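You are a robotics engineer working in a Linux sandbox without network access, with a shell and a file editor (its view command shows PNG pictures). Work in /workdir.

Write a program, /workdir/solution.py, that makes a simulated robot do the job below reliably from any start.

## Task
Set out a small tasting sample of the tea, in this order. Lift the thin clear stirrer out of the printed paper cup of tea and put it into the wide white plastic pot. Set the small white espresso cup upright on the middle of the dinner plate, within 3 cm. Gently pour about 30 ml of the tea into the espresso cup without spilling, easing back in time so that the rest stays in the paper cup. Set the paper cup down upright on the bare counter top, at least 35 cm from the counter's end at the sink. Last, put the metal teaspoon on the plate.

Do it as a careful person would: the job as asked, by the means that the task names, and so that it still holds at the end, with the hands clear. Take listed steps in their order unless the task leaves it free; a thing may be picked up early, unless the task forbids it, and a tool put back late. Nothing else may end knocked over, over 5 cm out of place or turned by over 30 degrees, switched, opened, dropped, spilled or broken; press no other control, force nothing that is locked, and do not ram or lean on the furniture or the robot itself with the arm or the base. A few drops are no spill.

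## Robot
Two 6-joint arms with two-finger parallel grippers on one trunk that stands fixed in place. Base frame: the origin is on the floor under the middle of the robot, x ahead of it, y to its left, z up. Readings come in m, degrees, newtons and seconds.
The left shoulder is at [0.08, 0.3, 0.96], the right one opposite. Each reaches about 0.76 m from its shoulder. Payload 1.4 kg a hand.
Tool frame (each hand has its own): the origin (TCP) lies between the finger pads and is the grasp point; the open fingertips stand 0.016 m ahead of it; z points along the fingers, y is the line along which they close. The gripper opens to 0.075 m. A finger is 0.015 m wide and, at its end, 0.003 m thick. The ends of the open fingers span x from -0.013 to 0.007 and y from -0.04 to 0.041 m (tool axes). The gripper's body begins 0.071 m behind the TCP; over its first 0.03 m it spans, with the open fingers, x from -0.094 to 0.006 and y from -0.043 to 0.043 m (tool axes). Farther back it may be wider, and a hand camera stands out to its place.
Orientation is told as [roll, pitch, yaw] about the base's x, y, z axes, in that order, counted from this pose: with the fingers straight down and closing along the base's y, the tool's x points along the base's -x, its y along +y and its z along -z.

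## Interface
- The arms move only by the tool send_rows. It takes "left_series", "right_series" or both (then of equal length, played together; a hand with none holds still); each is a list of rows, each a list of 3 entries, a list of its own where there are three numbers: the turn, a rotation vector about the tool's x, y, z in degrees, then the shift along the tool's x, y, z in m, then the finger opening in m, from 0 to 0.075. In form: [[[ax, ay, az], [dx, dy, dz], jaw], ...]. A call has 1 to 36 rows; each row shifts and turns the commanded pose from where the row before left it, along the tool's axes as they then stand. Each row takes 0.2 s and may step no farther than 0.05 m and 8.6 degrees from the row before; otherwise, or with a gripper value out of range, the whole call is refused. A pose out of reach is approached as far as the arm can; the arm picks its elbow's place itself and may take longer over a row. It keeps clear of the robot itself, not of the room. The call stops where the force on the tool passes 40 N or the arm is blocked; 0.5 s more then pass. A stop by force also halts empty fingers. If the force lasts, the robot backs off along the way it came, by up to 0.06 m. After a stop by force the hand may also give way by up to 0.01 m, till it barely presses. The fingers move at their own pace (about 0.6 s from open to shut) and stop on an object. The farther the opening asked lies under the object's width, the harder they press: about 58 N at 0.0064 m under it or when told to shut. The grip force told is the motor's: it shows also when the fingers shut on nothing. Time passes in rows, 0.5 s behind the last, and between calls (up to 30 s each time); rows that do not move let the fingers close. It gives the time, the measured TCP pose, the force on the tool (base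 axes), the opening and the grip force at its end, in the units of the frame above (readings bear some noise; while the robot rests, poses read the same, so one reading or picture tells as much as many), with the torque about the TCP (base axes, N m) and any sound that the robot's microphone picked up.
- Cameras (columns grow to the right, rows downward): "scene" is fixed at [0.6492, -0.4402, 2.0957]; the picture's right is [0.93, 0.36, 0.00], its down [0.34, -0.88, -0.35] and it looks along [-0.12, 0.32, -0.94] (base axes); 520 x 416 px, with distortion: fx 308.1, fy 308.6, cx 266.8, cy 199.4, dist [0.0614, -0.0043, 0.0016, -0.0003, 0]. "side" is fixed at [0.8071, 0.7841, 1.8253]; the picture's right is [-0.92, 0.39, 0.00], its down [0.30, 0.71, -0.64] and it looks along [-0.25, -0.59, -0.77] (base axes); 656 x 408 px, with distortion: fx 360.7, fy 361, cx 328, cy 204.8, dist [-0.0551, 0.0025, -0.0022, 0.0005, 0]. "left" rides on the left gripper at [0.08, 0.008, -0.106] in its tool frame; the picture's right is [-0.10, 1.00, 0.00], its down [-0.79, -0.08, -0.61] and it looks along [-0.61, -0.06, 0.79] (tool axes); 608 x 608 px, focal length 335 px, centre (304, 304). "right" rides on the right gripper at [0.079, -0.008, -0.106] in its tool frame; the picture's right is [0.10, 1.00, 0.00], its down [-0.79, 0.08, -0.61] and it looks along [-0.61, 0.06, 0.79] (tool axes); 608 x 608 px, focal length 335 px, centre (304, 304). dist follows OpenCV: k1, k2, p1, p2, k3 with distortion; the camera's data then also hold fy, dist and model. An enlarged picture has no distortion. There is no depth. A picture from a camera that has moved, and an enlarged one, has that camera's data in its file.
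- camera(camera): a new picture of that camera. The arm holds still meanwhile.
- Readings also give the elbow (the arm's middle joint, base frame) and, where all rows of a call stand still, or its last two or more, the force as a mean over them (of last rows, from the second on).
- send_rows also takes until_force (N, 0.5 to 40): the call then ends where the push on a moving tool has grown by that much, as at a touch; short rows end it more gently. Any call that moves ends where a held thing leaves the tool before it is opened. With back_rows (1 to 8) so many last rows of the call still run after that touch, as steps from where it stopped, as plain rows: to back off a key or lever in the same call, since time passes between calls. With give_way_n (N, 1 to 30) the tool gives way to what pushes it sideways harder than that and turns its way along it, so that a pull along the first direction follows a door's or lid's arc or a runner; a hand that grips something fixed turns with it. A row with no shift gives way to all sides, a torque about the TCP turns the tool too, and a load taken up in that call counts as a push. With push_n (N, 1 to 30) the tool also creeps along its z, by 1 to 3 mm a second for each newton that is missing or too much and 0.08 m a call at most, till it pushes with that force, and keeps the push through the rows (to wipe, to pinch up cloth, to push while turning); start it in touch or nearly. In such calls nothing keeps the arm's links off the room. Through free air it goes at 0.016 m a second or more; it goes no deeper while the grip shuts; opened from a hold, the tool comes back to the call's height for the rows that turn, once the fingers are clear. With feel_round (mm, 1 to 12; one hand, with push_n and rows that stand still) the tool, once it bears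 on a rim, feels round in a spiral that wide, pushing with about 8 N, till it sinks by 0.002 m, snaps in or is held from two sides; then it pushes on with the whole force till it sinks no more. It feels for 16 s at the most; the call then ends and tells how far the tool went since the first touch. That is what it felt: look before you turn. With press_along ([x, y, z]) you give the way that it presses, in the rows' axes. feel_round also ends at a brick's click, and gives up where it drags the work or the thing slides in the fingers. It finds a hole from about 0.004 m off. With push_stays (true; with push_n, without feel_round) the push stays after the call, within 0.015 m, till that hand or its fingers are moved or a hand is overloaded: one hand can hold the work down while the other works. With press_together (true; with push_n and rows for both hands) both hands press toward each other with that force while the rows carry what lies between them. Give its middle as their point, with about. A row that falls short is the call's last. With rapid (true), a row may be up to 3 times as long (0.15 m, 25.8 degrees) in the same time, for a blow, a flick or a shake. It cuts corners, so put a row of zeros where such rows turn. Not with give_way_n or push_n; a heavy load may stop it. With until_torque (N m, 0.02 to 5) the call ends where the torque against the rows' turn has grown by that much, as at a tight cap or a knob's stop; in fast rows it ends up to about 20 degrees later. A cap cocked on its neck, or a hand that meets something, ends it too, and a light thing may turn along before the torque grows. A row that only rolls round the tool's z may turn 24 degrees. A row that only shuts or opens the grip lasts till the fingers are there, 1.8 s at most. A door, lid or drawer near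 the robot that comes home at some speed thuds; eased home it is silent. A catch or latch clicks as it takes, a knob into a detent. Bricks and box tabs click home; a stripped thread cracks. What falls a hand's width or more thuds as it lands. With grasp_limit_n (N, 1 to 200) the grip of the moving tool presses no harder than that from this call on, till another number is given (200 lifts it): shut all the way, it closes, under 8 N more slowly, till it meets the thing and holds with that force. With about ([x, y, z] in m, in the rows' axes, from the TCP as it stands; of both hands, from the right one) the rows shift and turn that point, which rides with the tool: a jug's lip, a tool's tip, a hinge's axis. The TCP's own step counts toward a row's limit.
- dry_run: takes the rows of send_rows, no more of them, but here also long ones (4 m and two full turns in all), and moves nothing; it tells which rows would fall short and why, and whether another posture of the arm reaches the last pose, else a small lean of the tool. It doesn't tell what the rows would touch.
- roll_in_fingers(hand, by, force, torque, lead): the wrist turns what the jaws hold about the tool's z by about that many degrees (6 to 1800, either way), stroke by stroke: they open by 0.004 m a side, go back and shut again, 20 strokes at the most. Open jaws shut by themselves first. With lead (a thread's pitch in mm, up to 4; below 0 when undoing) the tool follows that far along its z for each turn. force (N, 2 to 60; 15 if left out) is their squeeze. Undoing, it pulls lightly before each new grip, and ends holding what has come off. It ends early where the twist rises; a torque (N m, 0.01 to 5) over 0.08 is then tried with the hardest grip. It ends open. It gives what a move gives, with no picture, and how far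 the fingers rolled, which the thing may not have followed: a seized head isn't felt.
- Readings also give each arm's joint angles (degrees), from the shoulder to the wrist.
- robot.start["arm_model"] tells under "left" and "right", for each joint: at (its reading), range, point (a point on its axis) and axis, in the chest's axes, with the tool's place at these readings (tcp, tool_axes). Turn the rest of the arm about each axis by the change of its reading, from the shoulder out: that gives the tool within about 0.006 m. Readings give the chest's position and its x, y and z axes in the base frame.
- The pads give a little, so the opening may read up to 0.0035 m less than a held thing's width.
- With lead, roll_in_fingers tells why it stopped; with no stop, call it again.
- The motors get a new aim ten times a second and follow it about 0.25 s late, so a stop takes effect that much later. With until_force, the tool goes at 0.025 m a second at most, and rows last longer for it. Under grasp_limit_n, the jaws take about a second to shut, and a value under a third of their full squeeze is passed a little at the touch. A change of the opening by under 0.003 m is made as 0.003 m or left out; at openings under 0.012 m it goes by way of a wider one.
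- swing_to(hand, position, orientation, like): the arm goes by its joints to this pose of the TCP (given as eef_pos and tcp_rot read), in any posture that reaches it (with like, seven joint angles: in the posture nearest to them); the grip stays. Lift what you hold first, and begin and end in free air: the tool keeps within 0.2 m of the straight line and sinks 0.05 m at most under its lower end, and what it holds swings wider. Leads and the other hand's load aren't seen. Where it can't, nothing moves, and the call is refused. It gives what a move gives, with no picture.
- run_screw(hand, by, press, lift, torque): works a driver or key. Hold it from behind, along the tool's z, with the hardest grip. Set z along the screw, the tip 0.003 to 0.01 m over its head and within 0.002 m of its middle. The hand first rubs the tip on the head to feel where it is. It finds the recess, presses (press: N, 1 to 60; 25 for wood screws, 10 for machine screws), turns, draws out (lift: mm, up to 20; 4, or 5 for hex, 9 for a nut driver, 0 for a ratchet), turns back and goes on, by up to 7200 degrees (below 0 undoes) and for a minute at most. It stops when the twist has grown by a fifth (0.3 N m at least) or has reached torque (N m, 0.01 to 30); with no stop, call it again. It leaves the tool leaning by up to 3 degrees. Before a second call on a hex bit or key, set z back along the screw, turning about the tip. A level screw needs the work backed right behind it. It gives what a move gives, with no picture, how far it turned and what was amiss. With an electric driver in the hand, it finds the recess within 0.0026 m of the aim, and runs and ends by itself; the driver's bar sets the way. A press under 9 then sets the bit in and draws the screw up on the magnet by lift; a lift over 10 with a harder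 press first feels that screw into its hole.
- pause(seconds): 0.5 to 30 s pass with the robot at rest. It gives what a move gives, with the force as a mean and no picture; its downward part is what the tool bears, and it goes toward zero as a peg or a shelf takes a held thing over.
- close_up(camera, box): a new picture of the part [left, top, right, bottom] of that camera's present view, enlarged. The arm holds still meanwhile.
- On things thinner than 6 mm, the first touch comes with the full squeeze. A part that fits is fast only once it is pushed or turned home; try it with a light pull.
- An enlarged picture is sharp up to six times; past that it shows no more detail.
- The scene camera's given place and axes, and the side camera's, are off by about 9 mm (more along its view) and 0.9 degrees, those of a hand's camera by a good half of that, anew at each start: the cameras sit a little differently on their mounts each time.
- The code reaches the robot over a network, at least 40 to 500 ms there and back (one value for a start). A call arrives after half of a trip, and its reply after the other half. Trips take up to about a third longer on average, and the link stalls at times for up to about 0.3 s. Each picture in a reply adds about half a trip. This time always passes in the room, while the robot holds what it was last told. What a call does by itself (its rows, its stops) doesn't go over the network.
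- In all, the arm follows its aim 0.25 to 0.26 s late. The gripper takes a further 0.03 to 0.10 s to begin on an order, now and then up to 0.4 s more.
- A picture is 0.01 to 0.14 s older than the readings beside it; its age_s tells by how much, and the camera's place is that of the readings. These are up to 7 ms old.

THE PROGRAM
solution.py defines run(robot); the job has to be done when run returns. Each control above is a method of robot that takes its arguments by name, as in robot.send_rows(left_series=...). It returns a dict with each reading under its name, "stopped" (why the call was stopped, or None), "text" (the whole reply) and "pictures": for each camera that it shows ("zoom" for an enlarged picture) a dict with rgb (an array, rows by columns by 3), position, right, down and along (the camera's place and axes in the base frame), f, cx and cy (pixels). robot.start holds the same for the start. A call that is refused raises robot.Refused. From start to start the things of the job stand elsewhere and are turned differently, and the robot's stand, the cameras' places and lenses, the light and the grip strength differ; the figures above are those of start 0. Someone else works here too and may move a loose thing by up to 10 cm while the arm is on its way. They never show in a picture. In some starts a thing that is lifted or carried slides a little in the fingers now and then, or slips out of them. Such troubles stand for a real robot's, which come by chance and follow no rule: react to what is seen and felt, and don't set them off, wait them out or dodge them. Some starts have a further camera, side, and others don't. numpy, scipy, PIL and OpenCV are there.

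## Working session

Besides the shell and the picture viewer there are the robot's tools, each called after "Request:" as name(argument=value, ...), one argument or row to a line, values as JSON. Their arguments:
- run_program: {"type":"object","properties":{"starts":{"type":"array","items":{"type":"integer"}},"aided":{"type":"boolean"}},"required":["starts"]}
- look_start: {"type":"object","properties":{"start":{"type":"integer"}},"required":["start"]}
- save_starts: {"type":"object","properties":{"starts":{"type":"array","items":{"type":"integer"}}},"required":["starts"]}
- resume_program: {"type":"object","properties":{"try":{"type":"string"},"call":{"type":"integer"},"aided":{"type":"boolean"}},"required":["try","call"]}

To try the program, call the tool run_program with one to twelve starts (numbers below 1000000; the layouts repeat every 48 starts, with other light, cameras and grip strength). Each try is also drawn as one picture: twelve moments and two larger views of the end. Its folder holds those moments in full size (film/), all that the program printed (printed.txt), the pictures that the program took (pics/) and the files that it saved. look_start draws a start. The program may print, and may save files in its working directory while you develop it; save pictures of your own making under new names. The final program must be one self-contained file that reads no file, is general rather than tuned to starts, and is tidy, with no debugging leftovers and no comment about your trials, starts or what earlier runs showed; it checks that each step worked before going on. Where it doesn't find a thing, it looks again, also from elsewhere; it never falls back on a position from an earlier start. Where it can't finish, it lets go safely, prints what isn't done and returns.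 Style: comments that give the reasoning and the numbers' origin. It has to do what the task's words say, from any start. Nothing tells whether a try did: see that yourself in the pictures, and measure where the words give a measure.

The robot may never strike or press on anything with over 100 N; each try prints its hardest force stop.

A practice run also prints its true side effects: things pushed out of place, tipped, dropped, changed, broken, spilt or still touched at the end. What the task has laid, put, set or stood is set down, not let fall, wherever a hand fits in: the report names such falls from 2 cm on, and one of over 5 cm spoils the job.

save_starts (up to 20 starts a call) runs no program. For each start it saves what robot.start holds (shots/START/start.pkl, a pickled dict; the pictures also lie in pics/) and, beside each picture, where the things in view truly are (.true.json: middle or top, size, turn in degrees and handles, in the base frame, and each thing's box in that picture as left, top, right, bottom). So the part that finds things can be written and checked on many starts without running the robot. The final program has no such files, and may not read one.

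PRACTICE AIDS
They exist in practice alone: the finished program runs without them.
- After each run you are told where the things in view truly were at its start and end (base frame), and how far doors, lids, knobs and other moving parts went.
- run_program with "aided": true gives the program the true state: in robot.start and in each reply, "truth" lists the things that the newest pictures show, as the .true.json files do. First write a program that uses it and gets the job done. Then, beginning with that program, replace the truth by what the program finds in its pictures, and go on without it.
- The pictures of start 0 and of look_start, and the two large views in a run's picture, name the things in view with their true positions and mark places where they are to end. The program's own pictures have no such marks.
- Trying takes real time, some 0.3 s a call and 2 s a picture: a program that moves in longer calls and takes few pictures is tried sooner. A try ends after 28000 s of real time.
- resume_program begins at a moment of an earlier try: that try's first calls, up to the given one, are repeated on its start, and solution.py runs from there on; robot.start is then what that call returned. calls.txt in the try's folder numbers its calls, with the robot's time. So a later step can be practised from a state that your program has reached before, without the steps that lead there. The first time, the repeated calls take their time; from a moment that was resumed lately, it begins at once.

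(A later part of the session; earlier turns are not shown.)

Request:
run_program(
  starts=[4,7,16,21,41,28,22,38],
)

```text
start 4: the program ran to its end; ended at 122 s after 82 calls; force stops 0; side effects: none; picture: runs/020_start4/film.png
truly, at the start (base frame, m): drink stirrer middle [0.659, -0.105, 0.907], turned -92.0 degrees; deli pot middle [0.785, -0.22, 0.881], turned 73.0 degrees; espresso cup middle [0.469, 0.066, 0.878], turned 108.0 degrees; dinner plate middle [0.769, 0.191, 0.862], turned 104.0 degrees; paper cup middle [0.65, -0.098, 0.894], turned -90.0 degrees; cooled counter top top [0.81, 0.95, 0.85], turned -90.0 degrees; teaspoon middle [0.441, -0.24, 0.857], turned 59.0 degrees; cooled counter defrost button middle [0.422, -0.141, 0.678], slid to -0.0 (shut 0.0, open 0.004); cooled counter standby button middle [0.422, -0.141, 0.663], slid to -0.0 (shut 0.0, open 0.004); ham pack middle [0.53, 0.55, 0.855], turned -90.0 degrees; deep steel pan middle [0.692, -0.518, 0.94], turned -1.0 degrees
truly, at the end (base frame, m): drink stirrer middle [0.784, -0.233, 0.891], turned 179.0 degrees; deli pot middle [0.785, -0.22, 0.881], turned 73.0 degrees; espresso cup middle [0.469, 0.066, 0.878], turned 108.0 degrees; dinner plate middle [0.769, 0.191, 0.862], turned 104.0 degrees; paper cup middle [0.65, -0.098, 0.894], turned -89.0 degrees; cooled counter top top [0.81, 0.95, 0.85], turned -90.0 degrees; teaspoon middle [0.441, -0.24, 0.857], turned 59.0 degrees; ham pack middle [0.53, 0.55, 0.855], turned -90.0 degrees
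truly, parts that move: cooled counter defrost button slides from 0 (shut) to 4 (open) mm: -0 at the start, -0 to -0 on the way, -0 at the end; cooled counter standby button slides from 0 (shut) to 4 (open) mm: -0 at the start, -0 to -0 on the way, -0 at the end
While trying to set the espresso cup on the plate: neither arm can reach the espresso cup and take it on.
While trying to set the espresso cup on the plate: neither arm can reach the espresso cup and take it on.
While trying to set the espresso cup on the plate: neither arm can reach the espresso cup and take it on.
While trying to set the espresso cup on the plate: neither arm can reach the espresso cup and take it on.
While trying to set the espresso cup on the plate: neither arm can reach the espresso cup and take it on.
Giving up: five attempts to set the espresso cup on the plate have failed.
Not done: set the espresso cup on the plate.
Not done: pour the sample.
Not done: set the paper cup down.
Not done: put the teaspoon on the plate.

start 7: the program ran to its end; ended at 254 s after 161 calls; force stops 0; side effects: none; picture: runs/020_start7/film.png
truly, at the start (base frame, m): drink stirrer middle [0.559, -0.405, 0.907], turned -92.0 degrees; deli pot middle [0.637, -0.561, 0.881], turned 175.0 degrees; espresso cup middle [0.429, -0.218, 0.878], turned -169.0 degrees; dinner plate middle [0.637, -0.156, 0.862], turned 0.0 degrees; paper cup middle [0.55, -0.398, 0.894], turned -90.0 degrees; teaspoon middle [0.368, -0.428, 0.857], turned 7.0 degrees; ham pack middle [0.43, 0.25, 0.855], turned -90.0 degrees; mince portion middle [0.66, 0.37, 0.889], turned 56.0 degrees; cooled counter defrost button middle [0.322, -0.441, 0.678], slid to -0.0 (shut 0.0, open 0.004); cooled counter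 standby button middle [0.322, -0.441, 0.663], slid to -0.0 (shut 0.0, open 0.004); mince portion middle [0.66, 0.47, 0.889], turned 67.0 degrees; prep board middle [0.71, 0.47, 0.859], turned -88.0 degrees; mince portion middle [0.66, 0.57, 0.889], turned -174.0 degrees; mince portion middle [0.76, 0.47, 0.889], turned -101.0 degrees; deep steel pan middle [0.592, -0.818, 0.94], turned -1.0 degrees
truly, at the end (base frame, m): drink stirrer middle [0.651, -0.555, 0.891], turned -42.0 degrees; deli pot middle [0.637, -0.562, 0.881], turned 175.0 degrees; espresso cup middle [0.627, -0.16, 0.883], turned -167.0 degrees; dinner plate middle [0.637, -0.156, 0.862], turned 0.0 degrees; paper cup middle [0.491, -0.005, 0.894], turned -45.0 degrees; teaspoon middle [0.605, -0.099, 0.874], turned 31.0 degrees
truly, parts that move: cooled counter defrost button slides from 0 (shut) to 4 (open) mm: -0 at the start, -0 to -0 on the way, -0 at the end; cooled counter standby button slides from 0 (shut) to 4 (open) mm: -0 at the start, -0 to -0 on the way, -0 at the end; burger press ram slides from 0 (shut) to 97 (open) mm: -0 at the start, -0 to -0 on the way, -0 at the end; burger press lever turns from 0 (shut) to 92 (open) degrees: -0 at the start, -0 to -0 on the way, -0 at the end; condenser panel turns from 0 (shut) to 95 (open) degrees: 0 at the start, 0 to 0 on the way, 0 at the end
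All done; the sample reads 29 ml.

start 16: the program ran to its end; ended at 250 s after 181 calls; force stops 0; side effects: none; picture: runs/020_start16/film.png
truly, at the start (base frame, m): deli pot middle [0.663, -0.683, 0.881], turned 168.0 degrees; espresso cup middle [0.377, -0.465, 0.878], turned 83.0 degrees; dinner plate middle [0.709, -0.314, 0.862], turned 8.0 degrees; paper cup middle [0.55, -0.598, 0.894], turned -90.0 degrees; cooled counter top top [0.71, 0.45, 0.85], turned -90.0 degrees; teaspoon middle [0.393, -0.622, 0.857], turned 83.0 degrees; cooled counter defrost button middle [0.322, -0.641, 0.678], slid to -0.0 (shut 0.0, open 0.004); ham pack middle [0.43, 0.05, 0.855], turned -90.0 degrees; cooled counter standby button middle [0.322, -0.641, 0.663], slid to -0.0 (shut 0.0, open 0.004); mince portion middle [0.66, 0.27, 0.889], turned 67.0 degrees; mince portion middle [0.66, 0.37, 0.889], turned -174.0 degrees; mince portion middle [0.66, 0.17, 0.889], turned 56.0 degrees; prep board middle [0.71, 0.27, 0.859], turned -88.0 degrees; mince portion middle [0.76, 0.27, 0.889], turned -101.0 degrees; mince portion middle [0.76, 0.37, 0.889], turned 175.0 degrees; portion scale tare button middle [0.626, 0.61, 0.914], slid to -0.0 (shut 0.0, open 0.002)
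truly, at the end (base frame, m): drink stirrer middle [0.665, -0.67, 0.891], turned -18.0 degrees; deli pot middle [0.663, -0.683, 0.881], turned 168.0 degrees; espresso cup middle [0.7, -0.31, 0.883], turned 160.0 degrees; dinner plate middle [0.709, -0.314, 0.862], turned 8.0 degrees; paper cup middle [0.575, -0.138, 0.894], turned -41.0 degrees; cooled counter top top [0.71, 0.45, 0.85], turned -90.0 degrees; teaspoon middle [0.681, -0.375, 0.874], turned 159.0 degrees; cooled counter defrost button middle [0.322, -0.641, 0.678], slid to -0.0 (shut 0.0, open 0.004); cooled counter standby button middle [0.322, -0.641, 0.663], slid to -0.0 (shut 0.0, open 0.004)
truly, parts that move: cooled counter defrost button slides from 0 (shut) to 4 (open) mm: -0 at the start, -0 to -0 on the way, -0 at the end; cooled counter standby button slides from 0 (shut) to 4 (open) mm: -0 at the start, -0 to -0 on the way, -0 at the end; portion scale tare button slides from 0 (shut) to 2 (open) mm: -0 at the start, -0 to -0 on the way, -0 at the end; burger press ram slides from 0 (shut) to 97 (open) mm: -0 at the start, -0 to -0 on the way, -0 at the end; burger press lever turns from 0 (shut) to 92 (open) degrees: -0 at the start, -0 to -0 on the way, -0 at the end
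All done; the sample reads 28 ml.

start 21: the program ran to its end; ended at 302 s after 177 calls; force stops 0; side effects: none; picture: runs/020_start21/film.png
truly, at the start (base frame, m): deli pot middle [0.721, -0.426, 0.881], turned -48.0 degrees; espresso cup middle [0.456, -0.123, 0.878], turned 89.0 degrees; dinner plate middle [0.729, -0.143, 0.862], turned -71.0 degrees; paper cup middle [0.55, -0.398, 0.894], turned -90.0 degrees; cooled counter top top [0.71, 0.65, 0.85], turned -90.0 degrees; teaspoon middle [0.364, -0.528, 0.857], turned 152.0 degrees; ham pack middle [0.43, 0.25, 0.855], turned -90.0 degrees; mince portion middle [0.66, 0.37, 0.889], turned 56.0 degrees; cooled counter defrost button middle [0.322, -0.441, 0.678], slid to -0.0 (shut 0.0, open 0.004); cooled counter standby button middle [0.322, -0.441, 0.663], slid to -0.0 (shut 0.0, open 0.004); mince portion middle [0.66, 0.47, 0.889], turned 67.0 degrees; prep board middle [0.71, 0.47, 0.859], turned -88.0 degrees; mince portion middle [0.66, 0.57, 0.889], turned -174.0 degrees; mince portion middle [0.76, 0.47, 0.889], turned -101.0 degrees; deep steel pan middle [0.592, -0.818, 0.94], turned -1.0 degrees; mince portion middle [0.76, 0.57, 0.889], turned 175.0 degrees
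truly, at the end (base frame, m): drink stirrer middle [0.714, -0.438, 0.89], turned -22.0 degrees; deli pot middle [0.721, -0.426, 0.881], turned -49.0 degrees; espresso cup middle [0.728, -0.135, 0.883], turned 55.0 degrees; dinner plate middle [0.729, -0.143, 0.862], turned -71.0 degrees; paper cup middle [0.551, -0.007, 0.894], turned -51.0 degrees; cooled counter top top [0.71, 0.65, 0.85], turned -90.0 degrees; teaspoon middle [0.685, -0.099, 0.873], turned -142.0 degrees
truly, parts that move: cooled counter defrost button slides from 0 (shut) to 4 (open) mm: -0 at the start, -0 to -0 on the way, -0 at the end; cooled counter standby button slides from 0 (shut) to 4 (open) mm: -0 at the start, -0 to -0 on the way, -0 at the end; burger press ram slides from 0 (shut) to 97 (open) mm: -0 at the start, -0 to -0 on the way, -0 at the end; burger press lever turns from 0 (shut) to 92 (open) degrees: -0 at the start, -0 to -0 on the way, -0 at the end
While trying to set the espresso cup on the plate: the espresso cup is no longer where it was.
All done; the sample reads 28 ml.

start 41: the program ran to its end; ended at 278 s after 182 calls; force stops 0; side effects: none; picture: runs/020_start41/film.png
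truly, at the start (base frame, m): drink stirrer middle [0.559, -0.505, 0.907], turned -92.0 degrees; deli pot middle [0.659, -0.545, 0.881], turned -72.0 degrees; espresso cup middle [0.473, -0.336, 0.878], turned -159.0 degrees; dinner plate middle [0.771, -0.26, 0.862], turned 104.0 degrees; paper cup middle [0.55, -0.498, 0.894], turned -90.0 degrees; cooled counter top top [0.71, 0.55, 0.85], turned -90.0 degrees; teaspoon middle [0.459, -0.591, 0.857], turned 92.0 degrees; ham pack middle [0.43, 0.15, 0.855], turned -90.0 degrees; cooled counter defrost button middle [0.322, -0.541, 0.678], slid to -0.0 (shut 0.0, open 0.004); cooled counter standby button middle [0.322, -0.541, 0.663], slid to -0.0 (shut 0.0, open 0.004); mince portion middle [0.66, 0.27, 0.889], turned 56.0 degrees; mince portion middle [0.66, 0.37, 0.889], turned 67.0 degrees; mince portion middle [0.66, 0.47, 0.889], turned -174.0 degrees; prep board middle [0.71, 0.37, 0.859], turned -88.0 degrees; mince portion middle [0.76, 0.37, 0.889], turned -101.0 degrees; mince portion middle [0.76, 0.47, 0.889], turned 175.0 degrees
truly, at the end (base frame, m): drink stirrer middle [0.664, -0.532, 0.891], turned -30.0 degrees; deli pot middle [0.659, -0.545, 0.881], turned -73.0 degrees; espresso cup middle [0.754, -0.262, 0.883], turned -174.0 degrees; dinner plate middle [0.771, -0.26, 0.862], turned 104.0 degrees; paper cup middle [0.623, -0.097, 0.894], turned -47.0 degrees; cooled counter top top [0.71, 0.55, 0.85], turned -90.0 degrees; teaspoon middle [0.735, -0.301, 0.868], turned 159.0 degrees
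truly, parts that move: cooled counter defrost button slides from 0 (shut) to 4 (open) mm: -0 at the start, -0 to -0 on the way, -0 at the end; cooled counter standby button slides from 0 (shut) to 4 (open) mm: -0 at the start, -0 to -0 on the way, -0 at the end; burger press ram slides from 0 (shut) to 97 (open) mm: -0 at the start, -0 to -0 on the way, -0 at the end; burger press lever turns from 0 (shut) to 92 (open) degrees: -0 at the start, -0 to -0 on the way, -0 at the end
While trying to set the espresso cup on the plate: the dinner plate is no longer where it was.
While trying to set the espresso cup on the plate: the dinner plate is no longer where it was.
All done; the sample reads 31 ml.

start 28: the program ran to its end; ended at 335 s after 199 calls; force stops 0; side effects: none; picture: runs/020_start28/film.png
truly, at the start (base frame, m): drink stirrer middle [0.609, -0.055, 0.907], turned -92.0 degrees; deli pot middle [0.719, -0.143, 0.881], turned -163.0 degrees; espresso cup middle [0.417, 0.09, 0.878], turned -69.0 degrees; dinner plate middle [0.775, 0.215, 0.862], turned 90.0 degrees; paper cup middle [0.6, -0.048, 0.894], turned -90.0 degrees; cooled counter top top [0.76, 1.0, 0.85], turned -90.0 degrees; teaspoon middle [0.573, -0.177, 0.857], turned -94.0 degrees; cooled counter defrost button middle [0.372, -0.091, 0.678], slid to -0.0 (shut 0.0, open 0.004); ham pack middle [0.48, 0.6, 0.855], turned -90.0 degrees; cooled counter standby button middle [0.372, -0.091, 0.663], slid to -0.0 (shut 0.0, open 0.004); deep steel pan middle [0.642, -0.468, 0.94], turned -1.0 degrees
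truly, at the end (base frame, m): drink stirrer middle [0.726, -0.156, 0.891], turned -158.0 degrees; deli pot middle [0.72, -0.144, 0.881], turned -164.0 degrees; espresso cup middle [0.766, 0.213, 0.883], turned -29.0 degrees; dinner plate middle [0.775, 0.215, 0.862], turned 90.0 degrees; paper cup middle [0.633, 0.403, 0.894], turned -49.0 degrees; cooled counter top top [0.76, 1.0, 0.85], turned -90.0 degrees; teaspoon middle [0.735, 0.153, 0.875], turned -33.0 degrees; ham pack middle [0.48, 0.6, 0.855], turned -90.0 degrees
truly, parts that move: cooled counter defrost button slides from 0 (shut) to 4 (open) mm: -0 at the start, -0 to -0 on the way, -0 at the end; cooled counter standby button slides from 0 (shut) to 4 (open) mm: -0 at the start, -0 to -0 on the way, -0 at the end; burger press ram slides from 0 (shut) to 97 (open) mm: -0 at the start, -0 to -0 on the way, -0 at the end; burger press lever turns from 0 (shut) to 92 (open) degrees: -0 at the start, -0 to -0 on the way, -0 at the end
All done; the sample reads 33 ml.

start 22: the program ran to its end; ended at 335 s after 182 calls; force stops 0; side effects: none; picture: runs/020_start22/film.png
truly, at the start (base frame, m): drink stirrer middle [0.559, -0.505, 0.907], turned -92.0 degrees; deli pot middle [0.657, -0.658, 0.881], turned -95.0 degrees; espresso cup middle [0.406, -0.259, 0.878], turned -6.0 degrees; dinner plate middle [0.702, -0.286, 0.862], turned 9.0 degrees; paper cup middle [0.55, -0.498, 0.894], turned -90.0 degrees; cooled counter top top [0.71, 0.55, 0.85], turned -90.0 degrees; teaspoon middle [0.384, -0.572, 0.857], turned -6.0 degrees; ham pack middle [0.43, 0.15, 0.855], turned -90.0 degrees; cooled counter defrost button middle [0.322, -0.541, 0.678],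 slid to -0.0 (shut 0.0, open 0.004); mince portion middle [0.66, 0.27, 0.889], turned 56.0 degrees; cooled counter standby button middle [0.322, -0.541, 0.663], slid to -0.0 (shut 0.0, open 0.004); mince portion middle [0.66, 0.37, 0.889], turned 67.0 degrees; mince portion middle [0.66, 0.47, 0.889], turned -174.0 degrees; prep board middle [0.71, 0.37, 0.859], turned -88.0 degrees; mince portion middle [0.76, 0.37, 0.889], turned -101.0 degrees; mince portion middle [0.76, 0.47, 0.889], turned 175.0 degrees
truly, at the end (base frame, m): drink stirrer middle [0.661, -0.645, 0.891], turned -22.0 degrees; deli pot middle [0.657, -0.658, 0.881], turned -94.0 degrees; espresso cup middle [0.708, -0.285, 0.883], turned 7.0 degrees; dinner plate middle [0.702, -0.286, 0.862], turned 9.0 degrees; paper cup middle [0.564, -0.113, 0.894], turned -50.0 degrees; cooled counter top top [0.71, 0.55, 0.85], turned -90.0 degrees; teaspoon middle [0.686, -0.222, 0.874], turned 16.0 degrees
truly, parts that move: cooled counter defrost button slides from 0 (shut) to 4 (open) mm: -0 at the start, -0 to -0 on the way, -0 at the end; cooled counter standby button slides from 0 (shut) to 4 (open) mm: -0 at the start, -0 to -0 on the way, -0 at the end; burger press ram slides from 0 (shut) to 97 (open) mm: -0 at the start, -0 to -0 on the way, -0 at the end; burger press lever turns from 0 (shut) to 92 (open) degrees: -0 at the start, -0 to -0 on the way, -0 at the end; condenser panel turns from 0 (shut) to 95 (open) degrees: 0 at the start, 0 to 0 on the way, 0 at the end
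While trying to set the espresso cup on the plate: the espresso cup is no longer where it was.
All done; the sample reads 27 ml.

start 38: the program ran to its end; ended at 270 s after 166 calls; force stops 0; side effects: none; picture: runs/020_start38/film.png
truly, at the start (base frame, m): drink stirrer middle [0.559, -0.355, 0.907], turned -92.0 degrees; deli pot middle [0.671, -0.462, 0.881], turned 161.0 degrees; espresso cup middle [0.472, -0.176, 0.878], turned 98.0 degrees; dinner plate middle [0.719, -0.074, 0.862], turned 97.0 degrees; paper cup middle [0.55, -0.348, 0.894], turned -90.0 degrees; teaspoon middle [0.529, -0.486, 0.857], turned 105.0 degrees; ham pack middle [0.43, 0.3, 0.855], turned -90.0 degrees; mince portion middle [0.66, 0.42, 0.889], turned 56.0 degrees; cooled counter defrost button middle [0.322, -0.391, 0.678], slid to -0.0 (shut 0.0, open 0.004); cooled counter standby button middle [0.322, -0.391, 0.663], slid to -0.0 (shut 0.0, open 0.004); mince portion middle [0.66, 0.52, 0.889], turned 67.0 degrees; prep board middle [0.71, 0.52, 0.859], turned -88.0 degrees; deep steel pan middle [0.592, -0.768, 0.94], turned -1.0 degrees; mince portion middle [0.76, 0.52, 0.889], turned -101.0 degrees; burger press ram middle [0.79, 0.16, 1.058], slid to -0.0 (shut 0.0, open 0.097)
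truly, at the end (base frame, m): drink stirrer middle [0.681, -0.451, 0.891], turned -24.0 degrees; deli pot middle [0.671, -0.462, 0.881], turned 161.0 degrees; espresso cup middle [0.712, -0.07, 0.883], turned 60.0 degrees; dinner plate middle [0.719, -0.074, 0.862], turned 96.0 degrees; paper cup middle [0.573, 0.065, 0.894], turned -47.0 degrees; teaspoon middle [0.706, -0.136, 0.873], turned 179.0 degrees
truly, parts that move: cooled counter defrost button slides from 0 (shut) to 4 (open) mm: -0 at the start, -0 to -0 on the way, -0 at the end; cooled counter standby button slides from 0 (shut) to 4 (open) mm: -0 at the start, -0 to -0 on the way, -0 at the end; burger press ram slides from 0 (shut) to 97 (open) mm: -0 at the start, -0 to -0 on the way, -0 at the end; burger press lever turns from 0 (shut) to 92 (open) degrees: -0 at the start, -0 to -0 on the way, -0 at the end
All done; the sample reads 31 ml.
```

```bash
cd /workdir; cat pl.py; python pl.py '020*'; for s in 4 21 22 41; do echo == $s; grep -n "FAIL\|While\|plan\| map" runs/020_start$s/trace.txt | cut -c1-220; done
```

```text
"""plate after the pour, seen from above, turned so that the pour goes to the right"""
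import sys,re,glob,cv2,numpy as np
from ex import *
ims=[]
for pat in sys.argv[1:]:
  for f in sorted(glob.glob(f'runs/{pat}/trace.txt')):
    run=f.split('/')[1]; txt=open(f).read()
    pours=[(int(m[1]),np.array(m[2].split(),float)) for m in re.finditer(r'(\d+) pour \[(.*)\]',txt)]
    if not pours: continue
    ev=[e for e in events(run,['espresso cup']) if e[1]>pours[0][0] and e[3]>.5]
    pl=[e for e in events(run,['dinner plate']) if e[1]>pours[0][0] and e[3]>.5]
    for e in (ev[:1]+ev[-1:] if '-a' in sys.argv else ev[-1:]):
        v=min(pl,key=lambda p:abs(p[1]-e[1]))[5]; tw=pours[0][1][3]
        a,b=np.meshgrid(np.linspace(-.13,.13,400),np.linspace(.13,-.13,400))
        P=e[4][:3,3]+a[...,None]*S.heading(tw)+b[...,None]*S.heading(tw+90)
        im=cv2.remap(v.rgb[:,:,::-1].copy(),v.project(P).astype(np.float32),None,cv2.INTER_CUBIC)
        cv2.putText(im,f'{run} {e[1]}',(3,14),0,.5,(0,0,255)); ims.append(im)
n=min(4,len(ims))
while len(ims)%n: ims.append(0*ims[0])
cv2.imwrite('pics/m.jpg',np.vstack([np.hstack(ims[k:k+n]) for k in range(0,len(ims),n)]))
== 4
32:  map tea None sample 0.0 handle 108.0 front/end 0.420 -0.290 real 101
35:  plan stirrer right 1.36 az -10.0 pitch 20.0
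64:  map tea None sample 0.0 handle 108.0 front/end 0.420 -0.290 real 328
65:While trying to set the espresso cup on the plate: neither arm can reach the espresso cup and take it on.
73:  map tea None sample 0.0 handle 108.0 front/end 0.420 -0.290 real 345
74:While trying to set the espresso cup on the plate: neither arm can reach the espresso cup and take it on.
82:  map tea None sample 0.0 handle 108.0 front/end 0.420 -0.290 real 373
83:While trying to set the espresso cup on the plate: neither arm can reach the espresso cup and take it on.
91:  map tea None sample 0.0 handle 108.0 front/end 0.420 -0.290 real 396
92:While trying to set the espresso cup on the plate: neither arm can reach the espresso cup and take it on.
100:  map tea None sample 0.0 handle 108.0 front/end 0.420 -0.290 real 410
101:While trying to set the espresso cup on the plate: neither arm can reach the espresso cup and take it on.
109:  map tea None sample 0.0 handle 108.0 front/end 0.420 -0.290 real 425
== 21
33:  map tea None sample 0.0 handle 88.0 front/end 0.305 -0.612 real 92
36:  plan stirrer right 0.43 az -39.0 pitch 35.0
64:  map tea None sample 0.0 handle 88.0 front/end 0.305 -0.612 real 283
65:  plan espresso cup right 0.97 az 52.0 pitch 32.0
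69:  52 sight espresso cup FAIL {'espresso': 0.34, 'dinner': 0.23} z 0.8 change [ 0.  -0.   0.9] [ 0.1  0.1 -0.1] off [ -9. -12.   9.]
70:While trying to set the espresso cup on the plate: the espresso cup is no longer where it was.
86:  map tea None sample 0.0 handle 92.0 front/end 0.305 -0.612 real 371
87:  plan espresso cup right 1.13 az 50.0 pitch 32.0
118:  map tea None sample 0.0 handle 54.0 front/end 0.305 -0.612 real 500
126:  plan paper cup right 1.44 az -8.0 pitch 25.0
157:  map tea 70.9 sample 19.5 handle 60.0 front/end 0.305 -0.612 real 744
179:  map tea 70.9 sample 28.1 handle 60.0 front/end 0.305 -0.612 real 918
196:  map tea 70.9 sample 28.1 handle 60.0 front/end 0.305 -0.612 real 979
197:  plan teaspoon right 1.27 az -28.0 pitch 40.0
227:  map tea 70.9 sample 28.1 handle 56.0 front/end 0.305 -0.612 real 1086
== 22
34:  map tea None sample 0.0 handle -6.0 front/end 0.308 -0.707 real 97
37:  plan stirrer right 0.4 az -45.0 pitch 35.0
66:  map tea None sample 0.0 handle -6.0 front/end 0.308 -0.707 real 297
67:  plan espresso cup right 0.24 az 6.0 pitch 37.0
71:  54 sight espresso cup FAIL {'espresso': 0.15, 'dinner': 0.76, 'paper': 0.83} z 0.5 change [ 0.2  0.  -0.4] [-0.1  0.   0.1] off [ -4. -10.  -5.]
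72:While trying to set the espresso cup on the plate: the espresso cup is no longer where it was.
88:  map tea None sample 0.0 handle -8.0 front/end 0.308 -0.707 real 365
89:  plan espresso cup right 0.35 az -14.0 pitch 37.0
120:  map tea None sample 0.0 handle 6.0 front/end 0.308 -0.707 real 497
128:  plan paper cup right 0.47 az -22.0 pitch 30.0
161:  map tea 70.5 sample 16.8 handle 6.0 front/end 0.308 -0.707 real 753
183:  map tea 70.5 sample 26.7 handle 6.0 front/end 0.308 -0.707 real 917
201:  map tea 70.5 sample 26.7 handle 6.0 front/end 0.308 -0.707 real 980
202:  plan teaspoon right 0.64 az -6.0 pitch 45.0
232:  map tea 70.5 sample 26.7 handle 6.0 front/end 0.308 -0.707 real 1081
== 41
33:  map tea None sample 0.0 handle -158.0 front/end 0.293 -0.700 real 86
36:  plan stirrer right 0.53 az -41.0 pitch 35.0
64:  map tea None sample 0.0 handle -158.0 front/end 0.293 -0.700 real 273
65:  plan espresso cup right 0.91 az 16.0 pitch 32.0
82:  64 sight dinner plate FAIL {'dinner': 0.34} z 3.9 change [-2.6  2.8 -7.6] [0.2 1.  0.1] off [-18.  -2. -21.]
83:While trying to set the espresso cup on the plate: the dinner plate is no longer where it was.
87:  map tea None sample 0.0 handle -158.0 front/end 0.293 -0.700 real 373
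93:  71 sight dinner plate FAIL {'dinner': 0.1} z 0.6 change [ 0.6 -0.3  1.2] [-0.  -0.2  0. ] off [-15.  -6. -12.]
94:While trying to set the espresso cup on the plate: the dinner plate is no longer where it was.
98:  map tea None sample 0.0 handle -158.0 front/end 0.293 -0.700 real 405
120:  map tea None sample 0.0 handle -174.0 front/end 0.293 -0.700 real 462
128:  plan paper cup right 1.54 az -22.0 pitch 25.0
160:  map tea 70.5 sample 21.6 handle -174.0 front/end 0.293 -0.700 real 686
182:  map tea 70.5 sample 30.7 handle -174.0 front/end 0.293 -0.700 real 848
200:  map tea 70.5 sample 30.7 handle -174.0 front/end 0.293 -0.700 real 908
201:  plan teaspoon right 1.94 az -72.0 pitch 40.0
235:  map tea 70.5 sample 30.7 handle -174.0 front/end 0.293 -0.700 real 1009
```

View /workdir/pics/m.jpg

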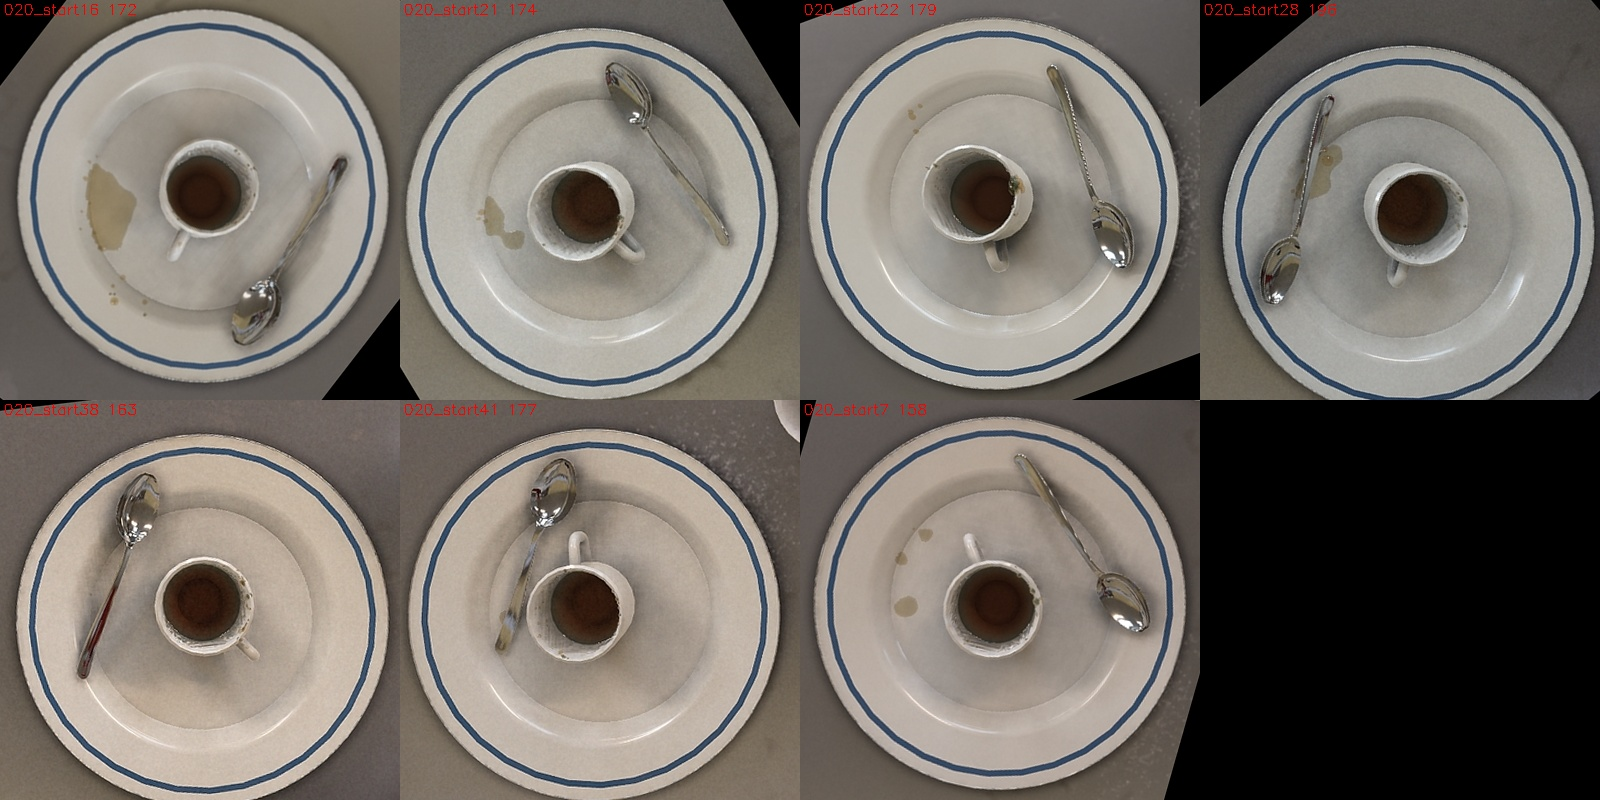

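```bash
cd /workdir && sed -n '/plan paper/,/plan teaspoon/p' runs/020_start16/trace.txt | cut -c1-230 | grep -v examine; ls runs/020_start16 | tr '\n' ' '
```

```text
  plan paper cup right 0.45 az -30.0 pitch 30.0
85 t=100.8 r 11 [ 0.4831 -0.5284  0.976 ] [-6.8, -64.7, -23.9] F [2.3, -2.2, 2.6] w 0.075 0.0 
  86 sight paper cup ok {'paper': 0.79, 'dinner': 0.99, 'plastic': 0.95} z 1.5 change [0.8 1.7 1.9] [ 0.2 -0.4 -0.1] off [ 35.  22. -16.]
87 t=103.0 r 7 [ 0.5145 -0.5448  0.9103] [-6.5, -63.8, -24.0] F [-3.8, 1.8, -0.1] w 0.075 0.1 
  88 sight paper cup ok {'paper': 0.85, 'dinner': 0.82, 'plastic': 0.94} z 0.5 change [-0.1  0.1  0. ] [0.1 0.1 0.1] off [ 34.  23. -15.]
89 t=105.3 r 8 [ 0.573  -0.5785  0.905 ] [-6.9, -64.8, -23.5] F [-6.4, 3.2, -0.9] w 0.075 0.2 
  90 sight paper cup ok {'paper': 0.77, 'plastic': 0.88} z 0.4 change [-0.4 -0.6  0.2] [-0.  -0.1  0. ] off [ 34.  21. -15.]
91 t=106.7 r 3 [ 0.5734 -0.5783  0.9016] [-8.0, -63.7, -23.4] F [-4.2, 1.0, -2.5] w 0.075 0.0 
92 t=108.0 r 1 [ 0.5732 -0.5782  0.9012] [-8.0, -63.6, -23.4] F [-3.6, 1.3, 0.1] w 0.0622 10.0 
93 t=109.8 r 6 [ 0.5692 -0.5755  0.923 ] [-7.3, -61.3, -24.0] F [-0.4, 0.2, -2.5] w 0.0582 14.0 
  94 grip paper cup 0.76 [-0.6  0.2  0.4] [-0.   0.5  0.1]
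  94 pour [ 70.5   57.48  65.6  277.5  -60.     0.38  29.76 677.43   1.77]
95 t=116.1 r 27 [ 0.7145 -0.2053  0.9381] [-1.9, -63.8, -21.3] F [-11.5, -2.9, -2.8] w 0.0582 14.8 
  96 grip paper cup 0.7 [ 0.3 -0.1 -0.9] [ 0.3  0.  -0.4]
  96 sight dinner plate ok {'dinner': 0.85, 'espresso': 0.66} z 1.0 change [ 0.7  1.  -1.9] [-0.1  0.3  0.2] off [ 34.  12. -15.]
97 t=120.9 r 20 [ 0.7217 -0.2572  0.9603] [46.7, -26.3, -55.3] F [-15.0, 1.9, -3.3] w 0.0582 14.8 
  98 grip paper cup 0.64 [-0.1  0.7 -0.3] [ 0.  -0.2 -0.1]
  98 sight dinner plate ok {'dinner': 0.95, 'espresso': 0.77} z 1.3 change [-1.  -2.7 -1. ] [-0.2  0.  -0.1] off [ 29.  13. -11.]
99 t=125.4 r 15 [ 0.7224 -0.2601  0.9618] [52.5, -16.2, -56.7] F [-4.7, 1.4, -0.2] w 0.0582 14.2 
  99 tilt [16.5   0.   61.86 61.35]
101 t=130.8 r 9 [ 0.7225 -0.2597  0.9457] [44.8, -27.2, -54.8] F [-4.1, 0.0, -2.6] w 0.0582 14.4 
102 t=134.3 r 15 [ 0.7164 -0.208   0.9356] [0.4, -63.0, -23.0] F [4.9, 1.6, 1.0] w 0.0582 14.2 
103 t=138.7 r 18 [ 0.5465 -0.4039  0.9401] [-1.0, -62.1, -41.9] F [-5.3, 1.3, -2.8] w 0.0582 14.6 
  106 peak espresso cup 0.77 [ 0.7382 -0.2995  0.85  ] 0.0
  106 peak espresso cup 0.61 [ 0.9369 -0.6131  0.85  ] 0.0
  106 peak espresso cup 0.55 [ 0.877  -0.0554  0.85  ] 0.0
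  106 peak espresso cup 0.54 [0.4725 0.0093 0.85  ] 0.0
  107 lookout [ 1.29  0.59 -0.09  1.21 47.87 99.77]
108 t=145.5 l 26 [ 0.5875 -0.0889  1.2133] [-69.6, 9.2, 56.6] F [5.5, -2.2, 5.1] w 0.075 0.1 
  109 sight dinner plate ok {'dinner': 0.91, 'espresso': 0.8} z 2.6 change [-11.4   4.8  28.1] [-3.  -2.5 -1.2] off [30. 16. 32.]
111 t=152.5 l 27 [0.1745 0.6119 1.0791] [1.8, -20.9, 68.8] F [1.6, 3.8, 2.4] w 0.075 0.0 
  111 level [0 0 0]
  111 level [ 0.016  14.0338  1.    ]
  map tea 70.5 sample 14.0 handle 160.0 front/end 0.343 -0.777 real 624
  111 pour [ 70.5   61.21  65.6  277.5  -60.     0.38  29.01 677.43   1.73]
112 t=156.8 r 18 [ 0.7158 -0.2077  0.9387] [0.9, -63.8, -23.9] F [-7.6, -1.7, -1.2] w 0.0582 14.4 
  113 grip paper cup 0.66 [-0.   0.2  0.3] [-0.4 -0.7  0.6]
  113 sight dinner plate ok {'dinner': 0.91, 'espresso': 0.7} z 0.9 change [2.  1.9 0.1] [ 0.2 -0.   0.1] off [ 34.  13. -15.]
114 t=162.6 r 21 [ 0.7226 -0.2592  0.9608] [48.2, -23.2, -55.0] F [-1.0, 0.1, 0.1] w 0.0582 14.4 
  115 grip paper cup 0.7 [-0.1  0.2 -0.1] [ 0.2  0.3 -0.3]
  115 sight dinner plate ok {'dinner': 0.96, 'espresso': 0.81} z 1.2 change [-1.3 -2.6 -1.1] [-0.2  0.  -0.1] off [ 29.  13. -11.]
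116 t=167.3 r 15 [ 0.7231 -0.2617  0.9596] [53.9, -12.5, -56.4] F [-3.4, 1.1, -0.4] w 0.0582 14.4 
  116 tilt [30.    0.77 66.37 65.49]
118 t=172.9 r 10 [ 0.7236 -0.2602  0.9469] [46.5, -24.1, -54.8] F [1.5, 0.5, -2.0] w 0.058 14.5 
119 t=176.6 r 16 [ 0.7164 -0.2083  0.9392] [0.5, -62.8, -23.0] F [2.2, 0.1, 0.3] w 0.0582 14.0 
120 t=181.0 r 18 [ 0.5457 -0.4042  0.9419] [-1.3, -62.0, -41.5] F [-6.6, 1.4, -1.4] w 0.058 14.0 
  122 lookout [ 1.41  0.56 -0.07  1.25 47.51 99.15]
123 t=187.4 l 26 [ 0.5557 -0.0658  1.251 ] [-65.6, 8.0, 58.5] F [-6.0, 4.7, -5.2] w 0.075 0.0 
  124 sight dinner plate ok {'dinner': 0.99, 'espresso': 0.77} z 1.7 change [-3.   4.3  2.7] [-0.1 -0.6 -0.2] off [28. 19. 34.]
126 t=193.5 l 26 [0.1745 0.6117 1.0798] [1.9, -20.4, 69.4] F [1.9, 3.5, 3.7] w 0.075 0.0 
  126 level [ 0.0242 28.1196  0.    ]
  126 overhead level 29.6
  map tea 70.5 sample 28.1 handle 162.0 front/end 0.343 -0.777 real 815
127 t=197.3 r 15 [ 0.5904 -0.127   0.9352] [-5.6, -62.9, 22.4] F [-6.6, -3.3, -1.2] w 0.058 13.3 
  128 grip paper cup 0.77 [ 0.2 -0.1 -0.4] [-0.1 -0.7  0.2]
129 t=198.7 r 3 [ 0.596  -0.1223  0.9421] [-6.6, -63.7, 24.0] F [-5.4, -1.6, -1.7] w 0.058 13.5 
130 t=200.8 r 8 [ 0.5936 -0.1238  0.9019] [-6.3, -62.8, 23.7] F [3.8, 1.3, 0.9] w 0.058 13.2 
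131 t=202.0 r 3 [ 0.5951 -0.123   0.9005] [-6.4, -63.4, 23.8] F [0.8, 0.4, 1.5] w 0.058 13.9 
132 t=202.9 r 1 [ 0.5953 -0.1227  0.9005] [-6.5, -63.7, 23.9] F [0.4, 0.8, 1.4] w 0.075 0.1 
133 t=205.1 r 8 [ 0.5333 -0.1431  0.9051] [-6.4, -63.0, 23.7] F [4.6, 1.1, -0.7] w 0.075 0.0 
134 t=206.9 r 6 [ 0.523  -0.1464  0.9911] [-6.3, -62.4, 23.7] F [0.3, -0.8, -3.4] w 0.075 0.0 
135 t=211.2 r 19 [ 0.1743 -0.609   1.0789] [-3.9, -29.7, -66.5] F [1.5, 1.8, -2.1] w 0.075 0.0 
  141 peak paper cup 0.8 [ 0.6045 -0.1215  0.85  ] 0.0
  141 peak paper cup 0.57 [0.4157 0.107  0.85  ] 0.0
  141 peak paper cup 0.49 [0.474  0.0067 0.85  ] 0.0
  141 peak paper cup 0.49 [0.8167 0.1396 0.85  ] 0.0
  147 stirrer in paper cup -5.51 lean -157.0 15.0
  147 stirrer in plastic pot 50.95 lean 68.0 53.0
  map tea 70.5 sample 28.1 handle 162.0 front/end 0.343 -0.777 real 876
  plan teaspoon right 0.81 az -96.0 pitch 45.0
calls.txt chart_021.png dbg_006_examine_dinner.jpg dbg_008_examine_dinner.jpg dbg_010_examine_plastic.jpg dbg_012_examine_paper.jpg dbg_013_examine_paper.jpg dbg_015_examine_espresso.jpg dbg_022_examine_teaspoon.jpg dbg_023_stirrer_paper.jpg dbg_023_stirrer_plastic.jpg dbg_025_sight_dinner.jpg dbg_027_sight_paper.jpg dbg_029_sight_paper.jpg dbg_031_sight_paper.jpg dbg_036_sight_plastic.jpg dbg_044_examine_dinner.jpg dbg_045_examine_plastic.jpg dbg_046_examine_paper.jpg dbg_047_examine_espresso.jpg dbg_048_examine_teaspoon.jpg dbg_049_stirrer_paper.jpg dbg_049_stirrer_plastic.jpg dbg_051_sight_espresso.jpg dbg_053_sight_espresso.jpg dbg_055_sight_espresso.jpg dbg_059_grip_espresso.jpg dbg_061_grip_espresso.jpg dbg_061_sight_dinner.jpg dbg_063_grip_espresso.jpg dbg_063_sight_dinner.jpg dbg_071_examine_dinner.jpg dbg_072_examine_plastic.jpg dbg_073_examine_paper.jpg dbg_074_examine_espresso.jpg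 dbg_075_examine_teaspoon.jpg dbg_077_examine_paper.jpg dbg_079_examine_espresso.jpg dbg_080_stirrer_paper.jpg dbg_080_stirrer_plastic.jpg dbg_082_sight_dinner.jpg dbg_083_examine_paper.jpg dbg_084_level_paper.jpg dbg_086_sight_paper.jpg dbg_088_sight_paper.jpg dbg_090_sight_paper.jpg dbg_094_grip_paper.jpg dbg_096_grip_paper.jpg dbg_096_sight_dinner.jpg dbg_098_grip_paper.jpg dbg_098_sight_dinner.jpg dbg_104_examine_dinner.jpg dbg_105_examine_espresso.jpg dbg_107_examine_espresso.jpg dbg_109_sight_dinner.jpg dbg_110_examine_espresso.jpg dbg_111_level_espresso.jpg dbg_113_grip_paper.jpg dbg_113_sight_dinner.jpg dbg_115_grip_paper.jpg dbg_115_sight_dinner.jpg dbg_121_examine_dinner.jpg dbg_122_examine_espresso.jpg dbg_124_sight_dinner.jpg dbg_125_examine_espresso.jpg dbg_126_level_espresso.jpg dbg_128_grip_paper.jpg dbg_136_examine_dinner.jpg dbg_137_examine_plastic.jpg dbg_138_examine_paper.jpg dbg_139_examine_espresso.jpg dbg_140_examine_teaspoon.jpg dbg_142_examine_paper.jpg dbg_143_examine_paper.jpg dbg_144_examine_paper.jpg dbg_145_examine_paper.jpg dbg_146_examine_paper.jpg dbg_147_stirrer_paper.jpg dbg_147_stirrer_plastic.jpg dbg_149_sight_teaspoon.jpg dbg_151_sight_teaspoon.jpg dbg_159_sight_dinner.jpg dbg_161_sight_dinner.jpg dbg_169_examine_dinner.jpg dbg_170_examine_plastic.jpg dbg_171_examine_paper.jpg dbg_172_examine_espresso.jpg dbg_173_examine_teaspoon.jpg dbg_175_examine_paper.jpg dbg_176_examine_paper.jpg dbg_177_examine_paper.jpg dbg_178_examine_paper.jpg dbg_179_examine_paper.jpg dbg_180_stirrer_paper.jpg dbg_180_stirrer_plastic.jpg film film.png log.pkl pics printed.txt solution.py state_024.pkl state_050.pkl state_081.pkl state_112.pkl state_127.pkl state_148.pkl state_181.pkl trace.txt 
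```

```bash
cd /workdir && grep "examine" runs/020_start16/trace.txt | sed -n '17,200p' | cut -c1-100; cd runs/020_start16 && python ../../m.py 4 450 dbg_096_sight_dinner.jpg dbg_098_sight_dinner.jpg dbg_105_examine_espresso.jpg dbg_110_examine_espresso.jpg dbg_115_sight_dinner.jpg dbg_122_examine_espresso.jpg dbg_138_examine_paper.jpg dbg_142_examine_paper.jpg; ls pics/m.jpg ../../pics/m.jpg; cat ../../m.py
```

```text
  75 examine teaspoon 0.66 [ 0.4248 -0.6061  0.85  ] 84.0
  77 examine paper cup 0.71 [ 0.579  -0.5814  0.85  ] 0.0
  79 examine espresso cup 0.75 [ 0.7357 -0.2976  0.855 ] 0.0
  83 examine paper cup 0.83 [ 0.5793 -0.5818  0.85  ] 0.0
  104 examine dinner plate 0.99 [ 0.7374 -0.2979  0.85  ] 0.0
  105 examine espresso cup 0.65 [ 0.7369 -0.2975  0.855 ] 160.0
  107 examine espresso cup 0.75 [ 0.7357 -0.2976  0.855 ] 0.0
  110 examine espresso cup 0.6 [ 0.7386 -0.2984  0.855 ] 160.0
  121 examine dinner plate 0.99 [ 0.7374 -0.2979  0.85  ] 0.0
  122 examine espresso cup 0.74 [ 0.7369 -0.2975  0.855 ] 160.0
  125 examine espresso cup 0.58 [ 0.7374 -0.2981  0.855 ] 162.0
  136 examine dinner plate 0.99 [ 0.7374 -0.2979  0.85  ] 0.0
  137 examine plastic pot 0.94 [ 0.6926 -0.6655  0.85  ] 0.0
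  138 examine paper cup 0.63 [ 0.6008 -0.1241  0.85  ] 18.0
  139 examine espresso cup 0.72 [ 0.737  -0.2977  0.855 ] 162.0
  140 examine teaspoon 0.67 [ 0.4245 -0.6081  0.85  ] 84.0
  142 examine paper cup 0.66 [ 0.6007 -0.1255  0.85  ] 0.0
  143 examine paper cup 0.4 [0.4133 0.1088 0.85  ] 0.0
  144 examine paper cup 0.36 [0.475  0.0038 0.85  ] 0.0
  145 examine paper cup 0.32 [0.8216 0.1383 0.85  ] 0.0
  146 examine paper cup 0.67 [ 0.6008 -0.1241  0.85  ] 18.0
  169 examine dinner plate 0.99 [ 0.7374 -0.2979  0.85  ] 0.0
  170 examine plastic pot 0.94 [ 0.6926 -0.6655  0.85  ] 0.0
  171 examine paper cup 0.66 [ 0.6006 -0.1254  0.85  ] 18.0
  172 examine espresso cup 0.74 [ 0.737  -0.2977  0.855 ] 162.0
  173 examine teaspoon 0.6 [ 0.7124 -0.3614  0.855 ] 159.0
  175 examine paper cup 0.64 [ 0.6006 -0.1253  0.85  ] 0.0
  176 examine paper cup 0.43 [0.4133 0.1088 0.85  ] 0.0
  177 examine paper cup 0.35 [0.4751 0.0037 0.85  ] 0.0
  178 examine paper cup 0.35 [ 0.8826 -0.0471  0.85  ] 0.0
  179 examine paper cup 0.64 [ 0.6006 -0.1254  0.85  ] 18.0
../../pics/m.jpg
pics/m.jpg
import sys,cv2,numpy as np,os
# montage: m.py cols width files...
cols=int(sys.argv[1]); w=int(sys.argv[2]); ims=[]
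if os.path.exists('pics/m.jpg'): os.remove('pics/m.jpg')
for f in sys.argv[3:]:
    im=cv2.imread(f); h=int(im.shape[0]*w/im.shape[1]); im=cv2.resize(im,(w,h),interpolation=cv2.INTER_AREA)
    cv2.putText(im,f.split('runs/')[-1][-40:],(3,12),0,.4,(0,0,255),1); ims.append(im)
H=max(i.shape[0] for i in ims); ims=[np.pad(i,((0,H-i.shape[0]),(0,0),(0,0))) for i in ims]
while len(ims)%cols: ims.append(ims[0]*0)
cv2.imwrite('pics/m.jpg',np.vstack([np.hstack(ims[k:k+cols]) for k in range(0,len(ims),cols)]))
```

View /workdir/pics/m.jpg

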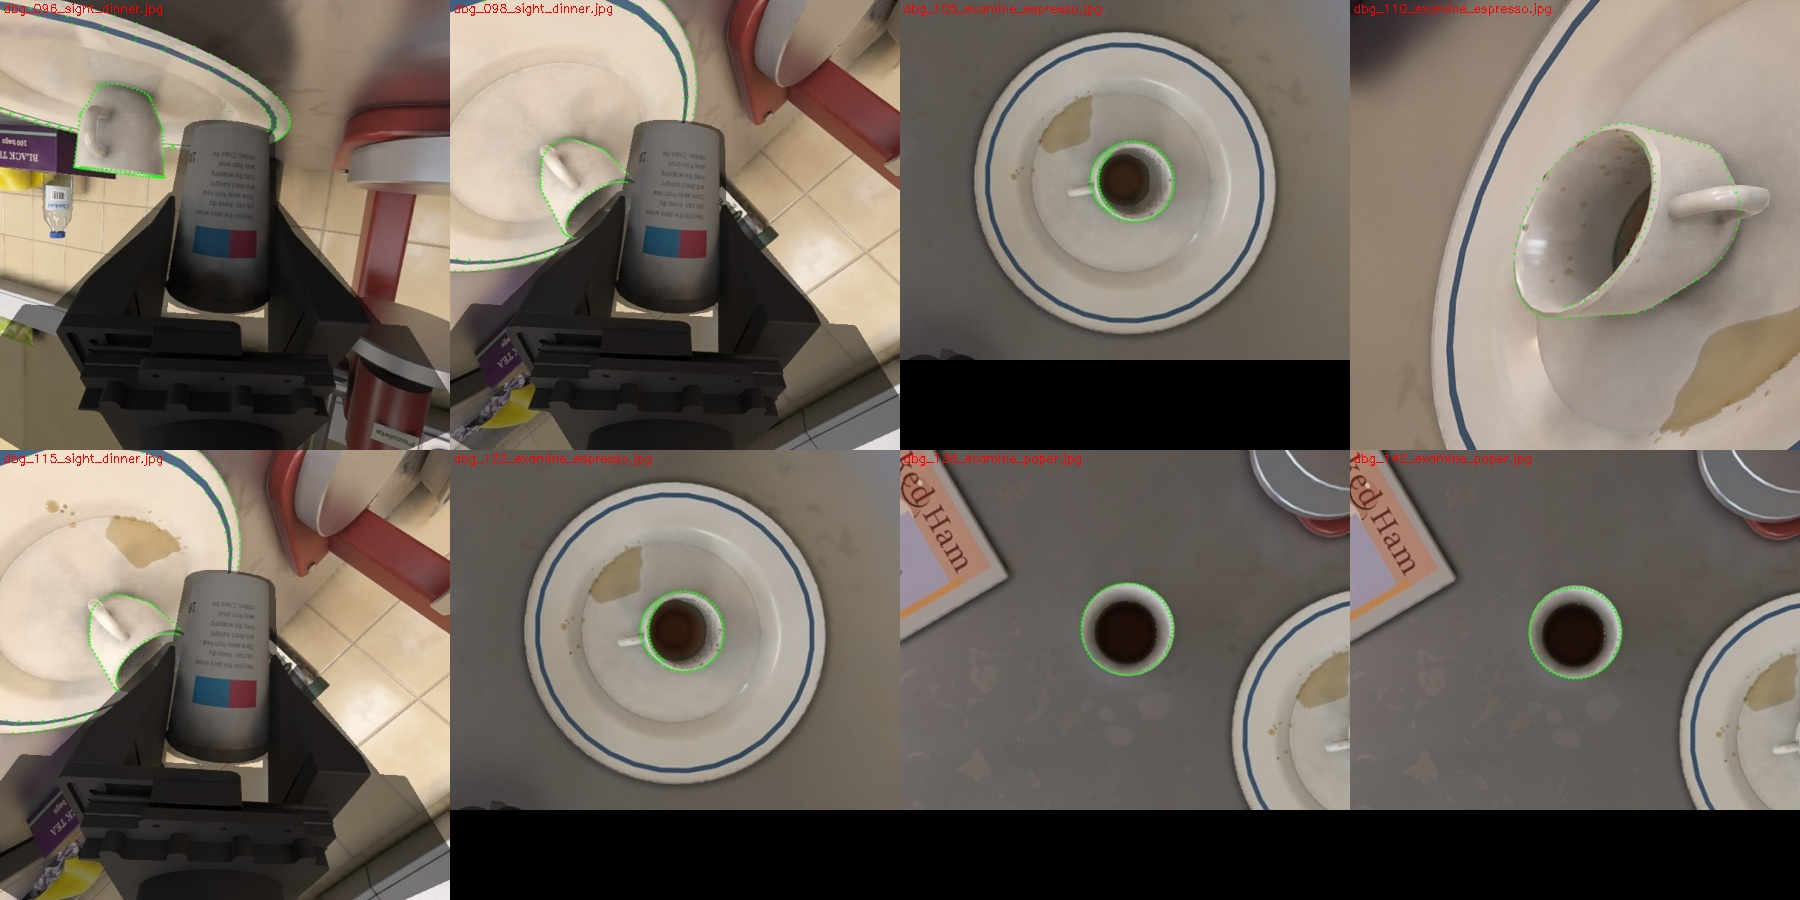

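```bash
cd /workdir && sed -i "s#'pics/m.jpg'#'/workdir/pics/m.jpg'#g" m.py && mv runs/020_start16/pics/m.jpg pics/m.jpg
```

```text
(no output)
```

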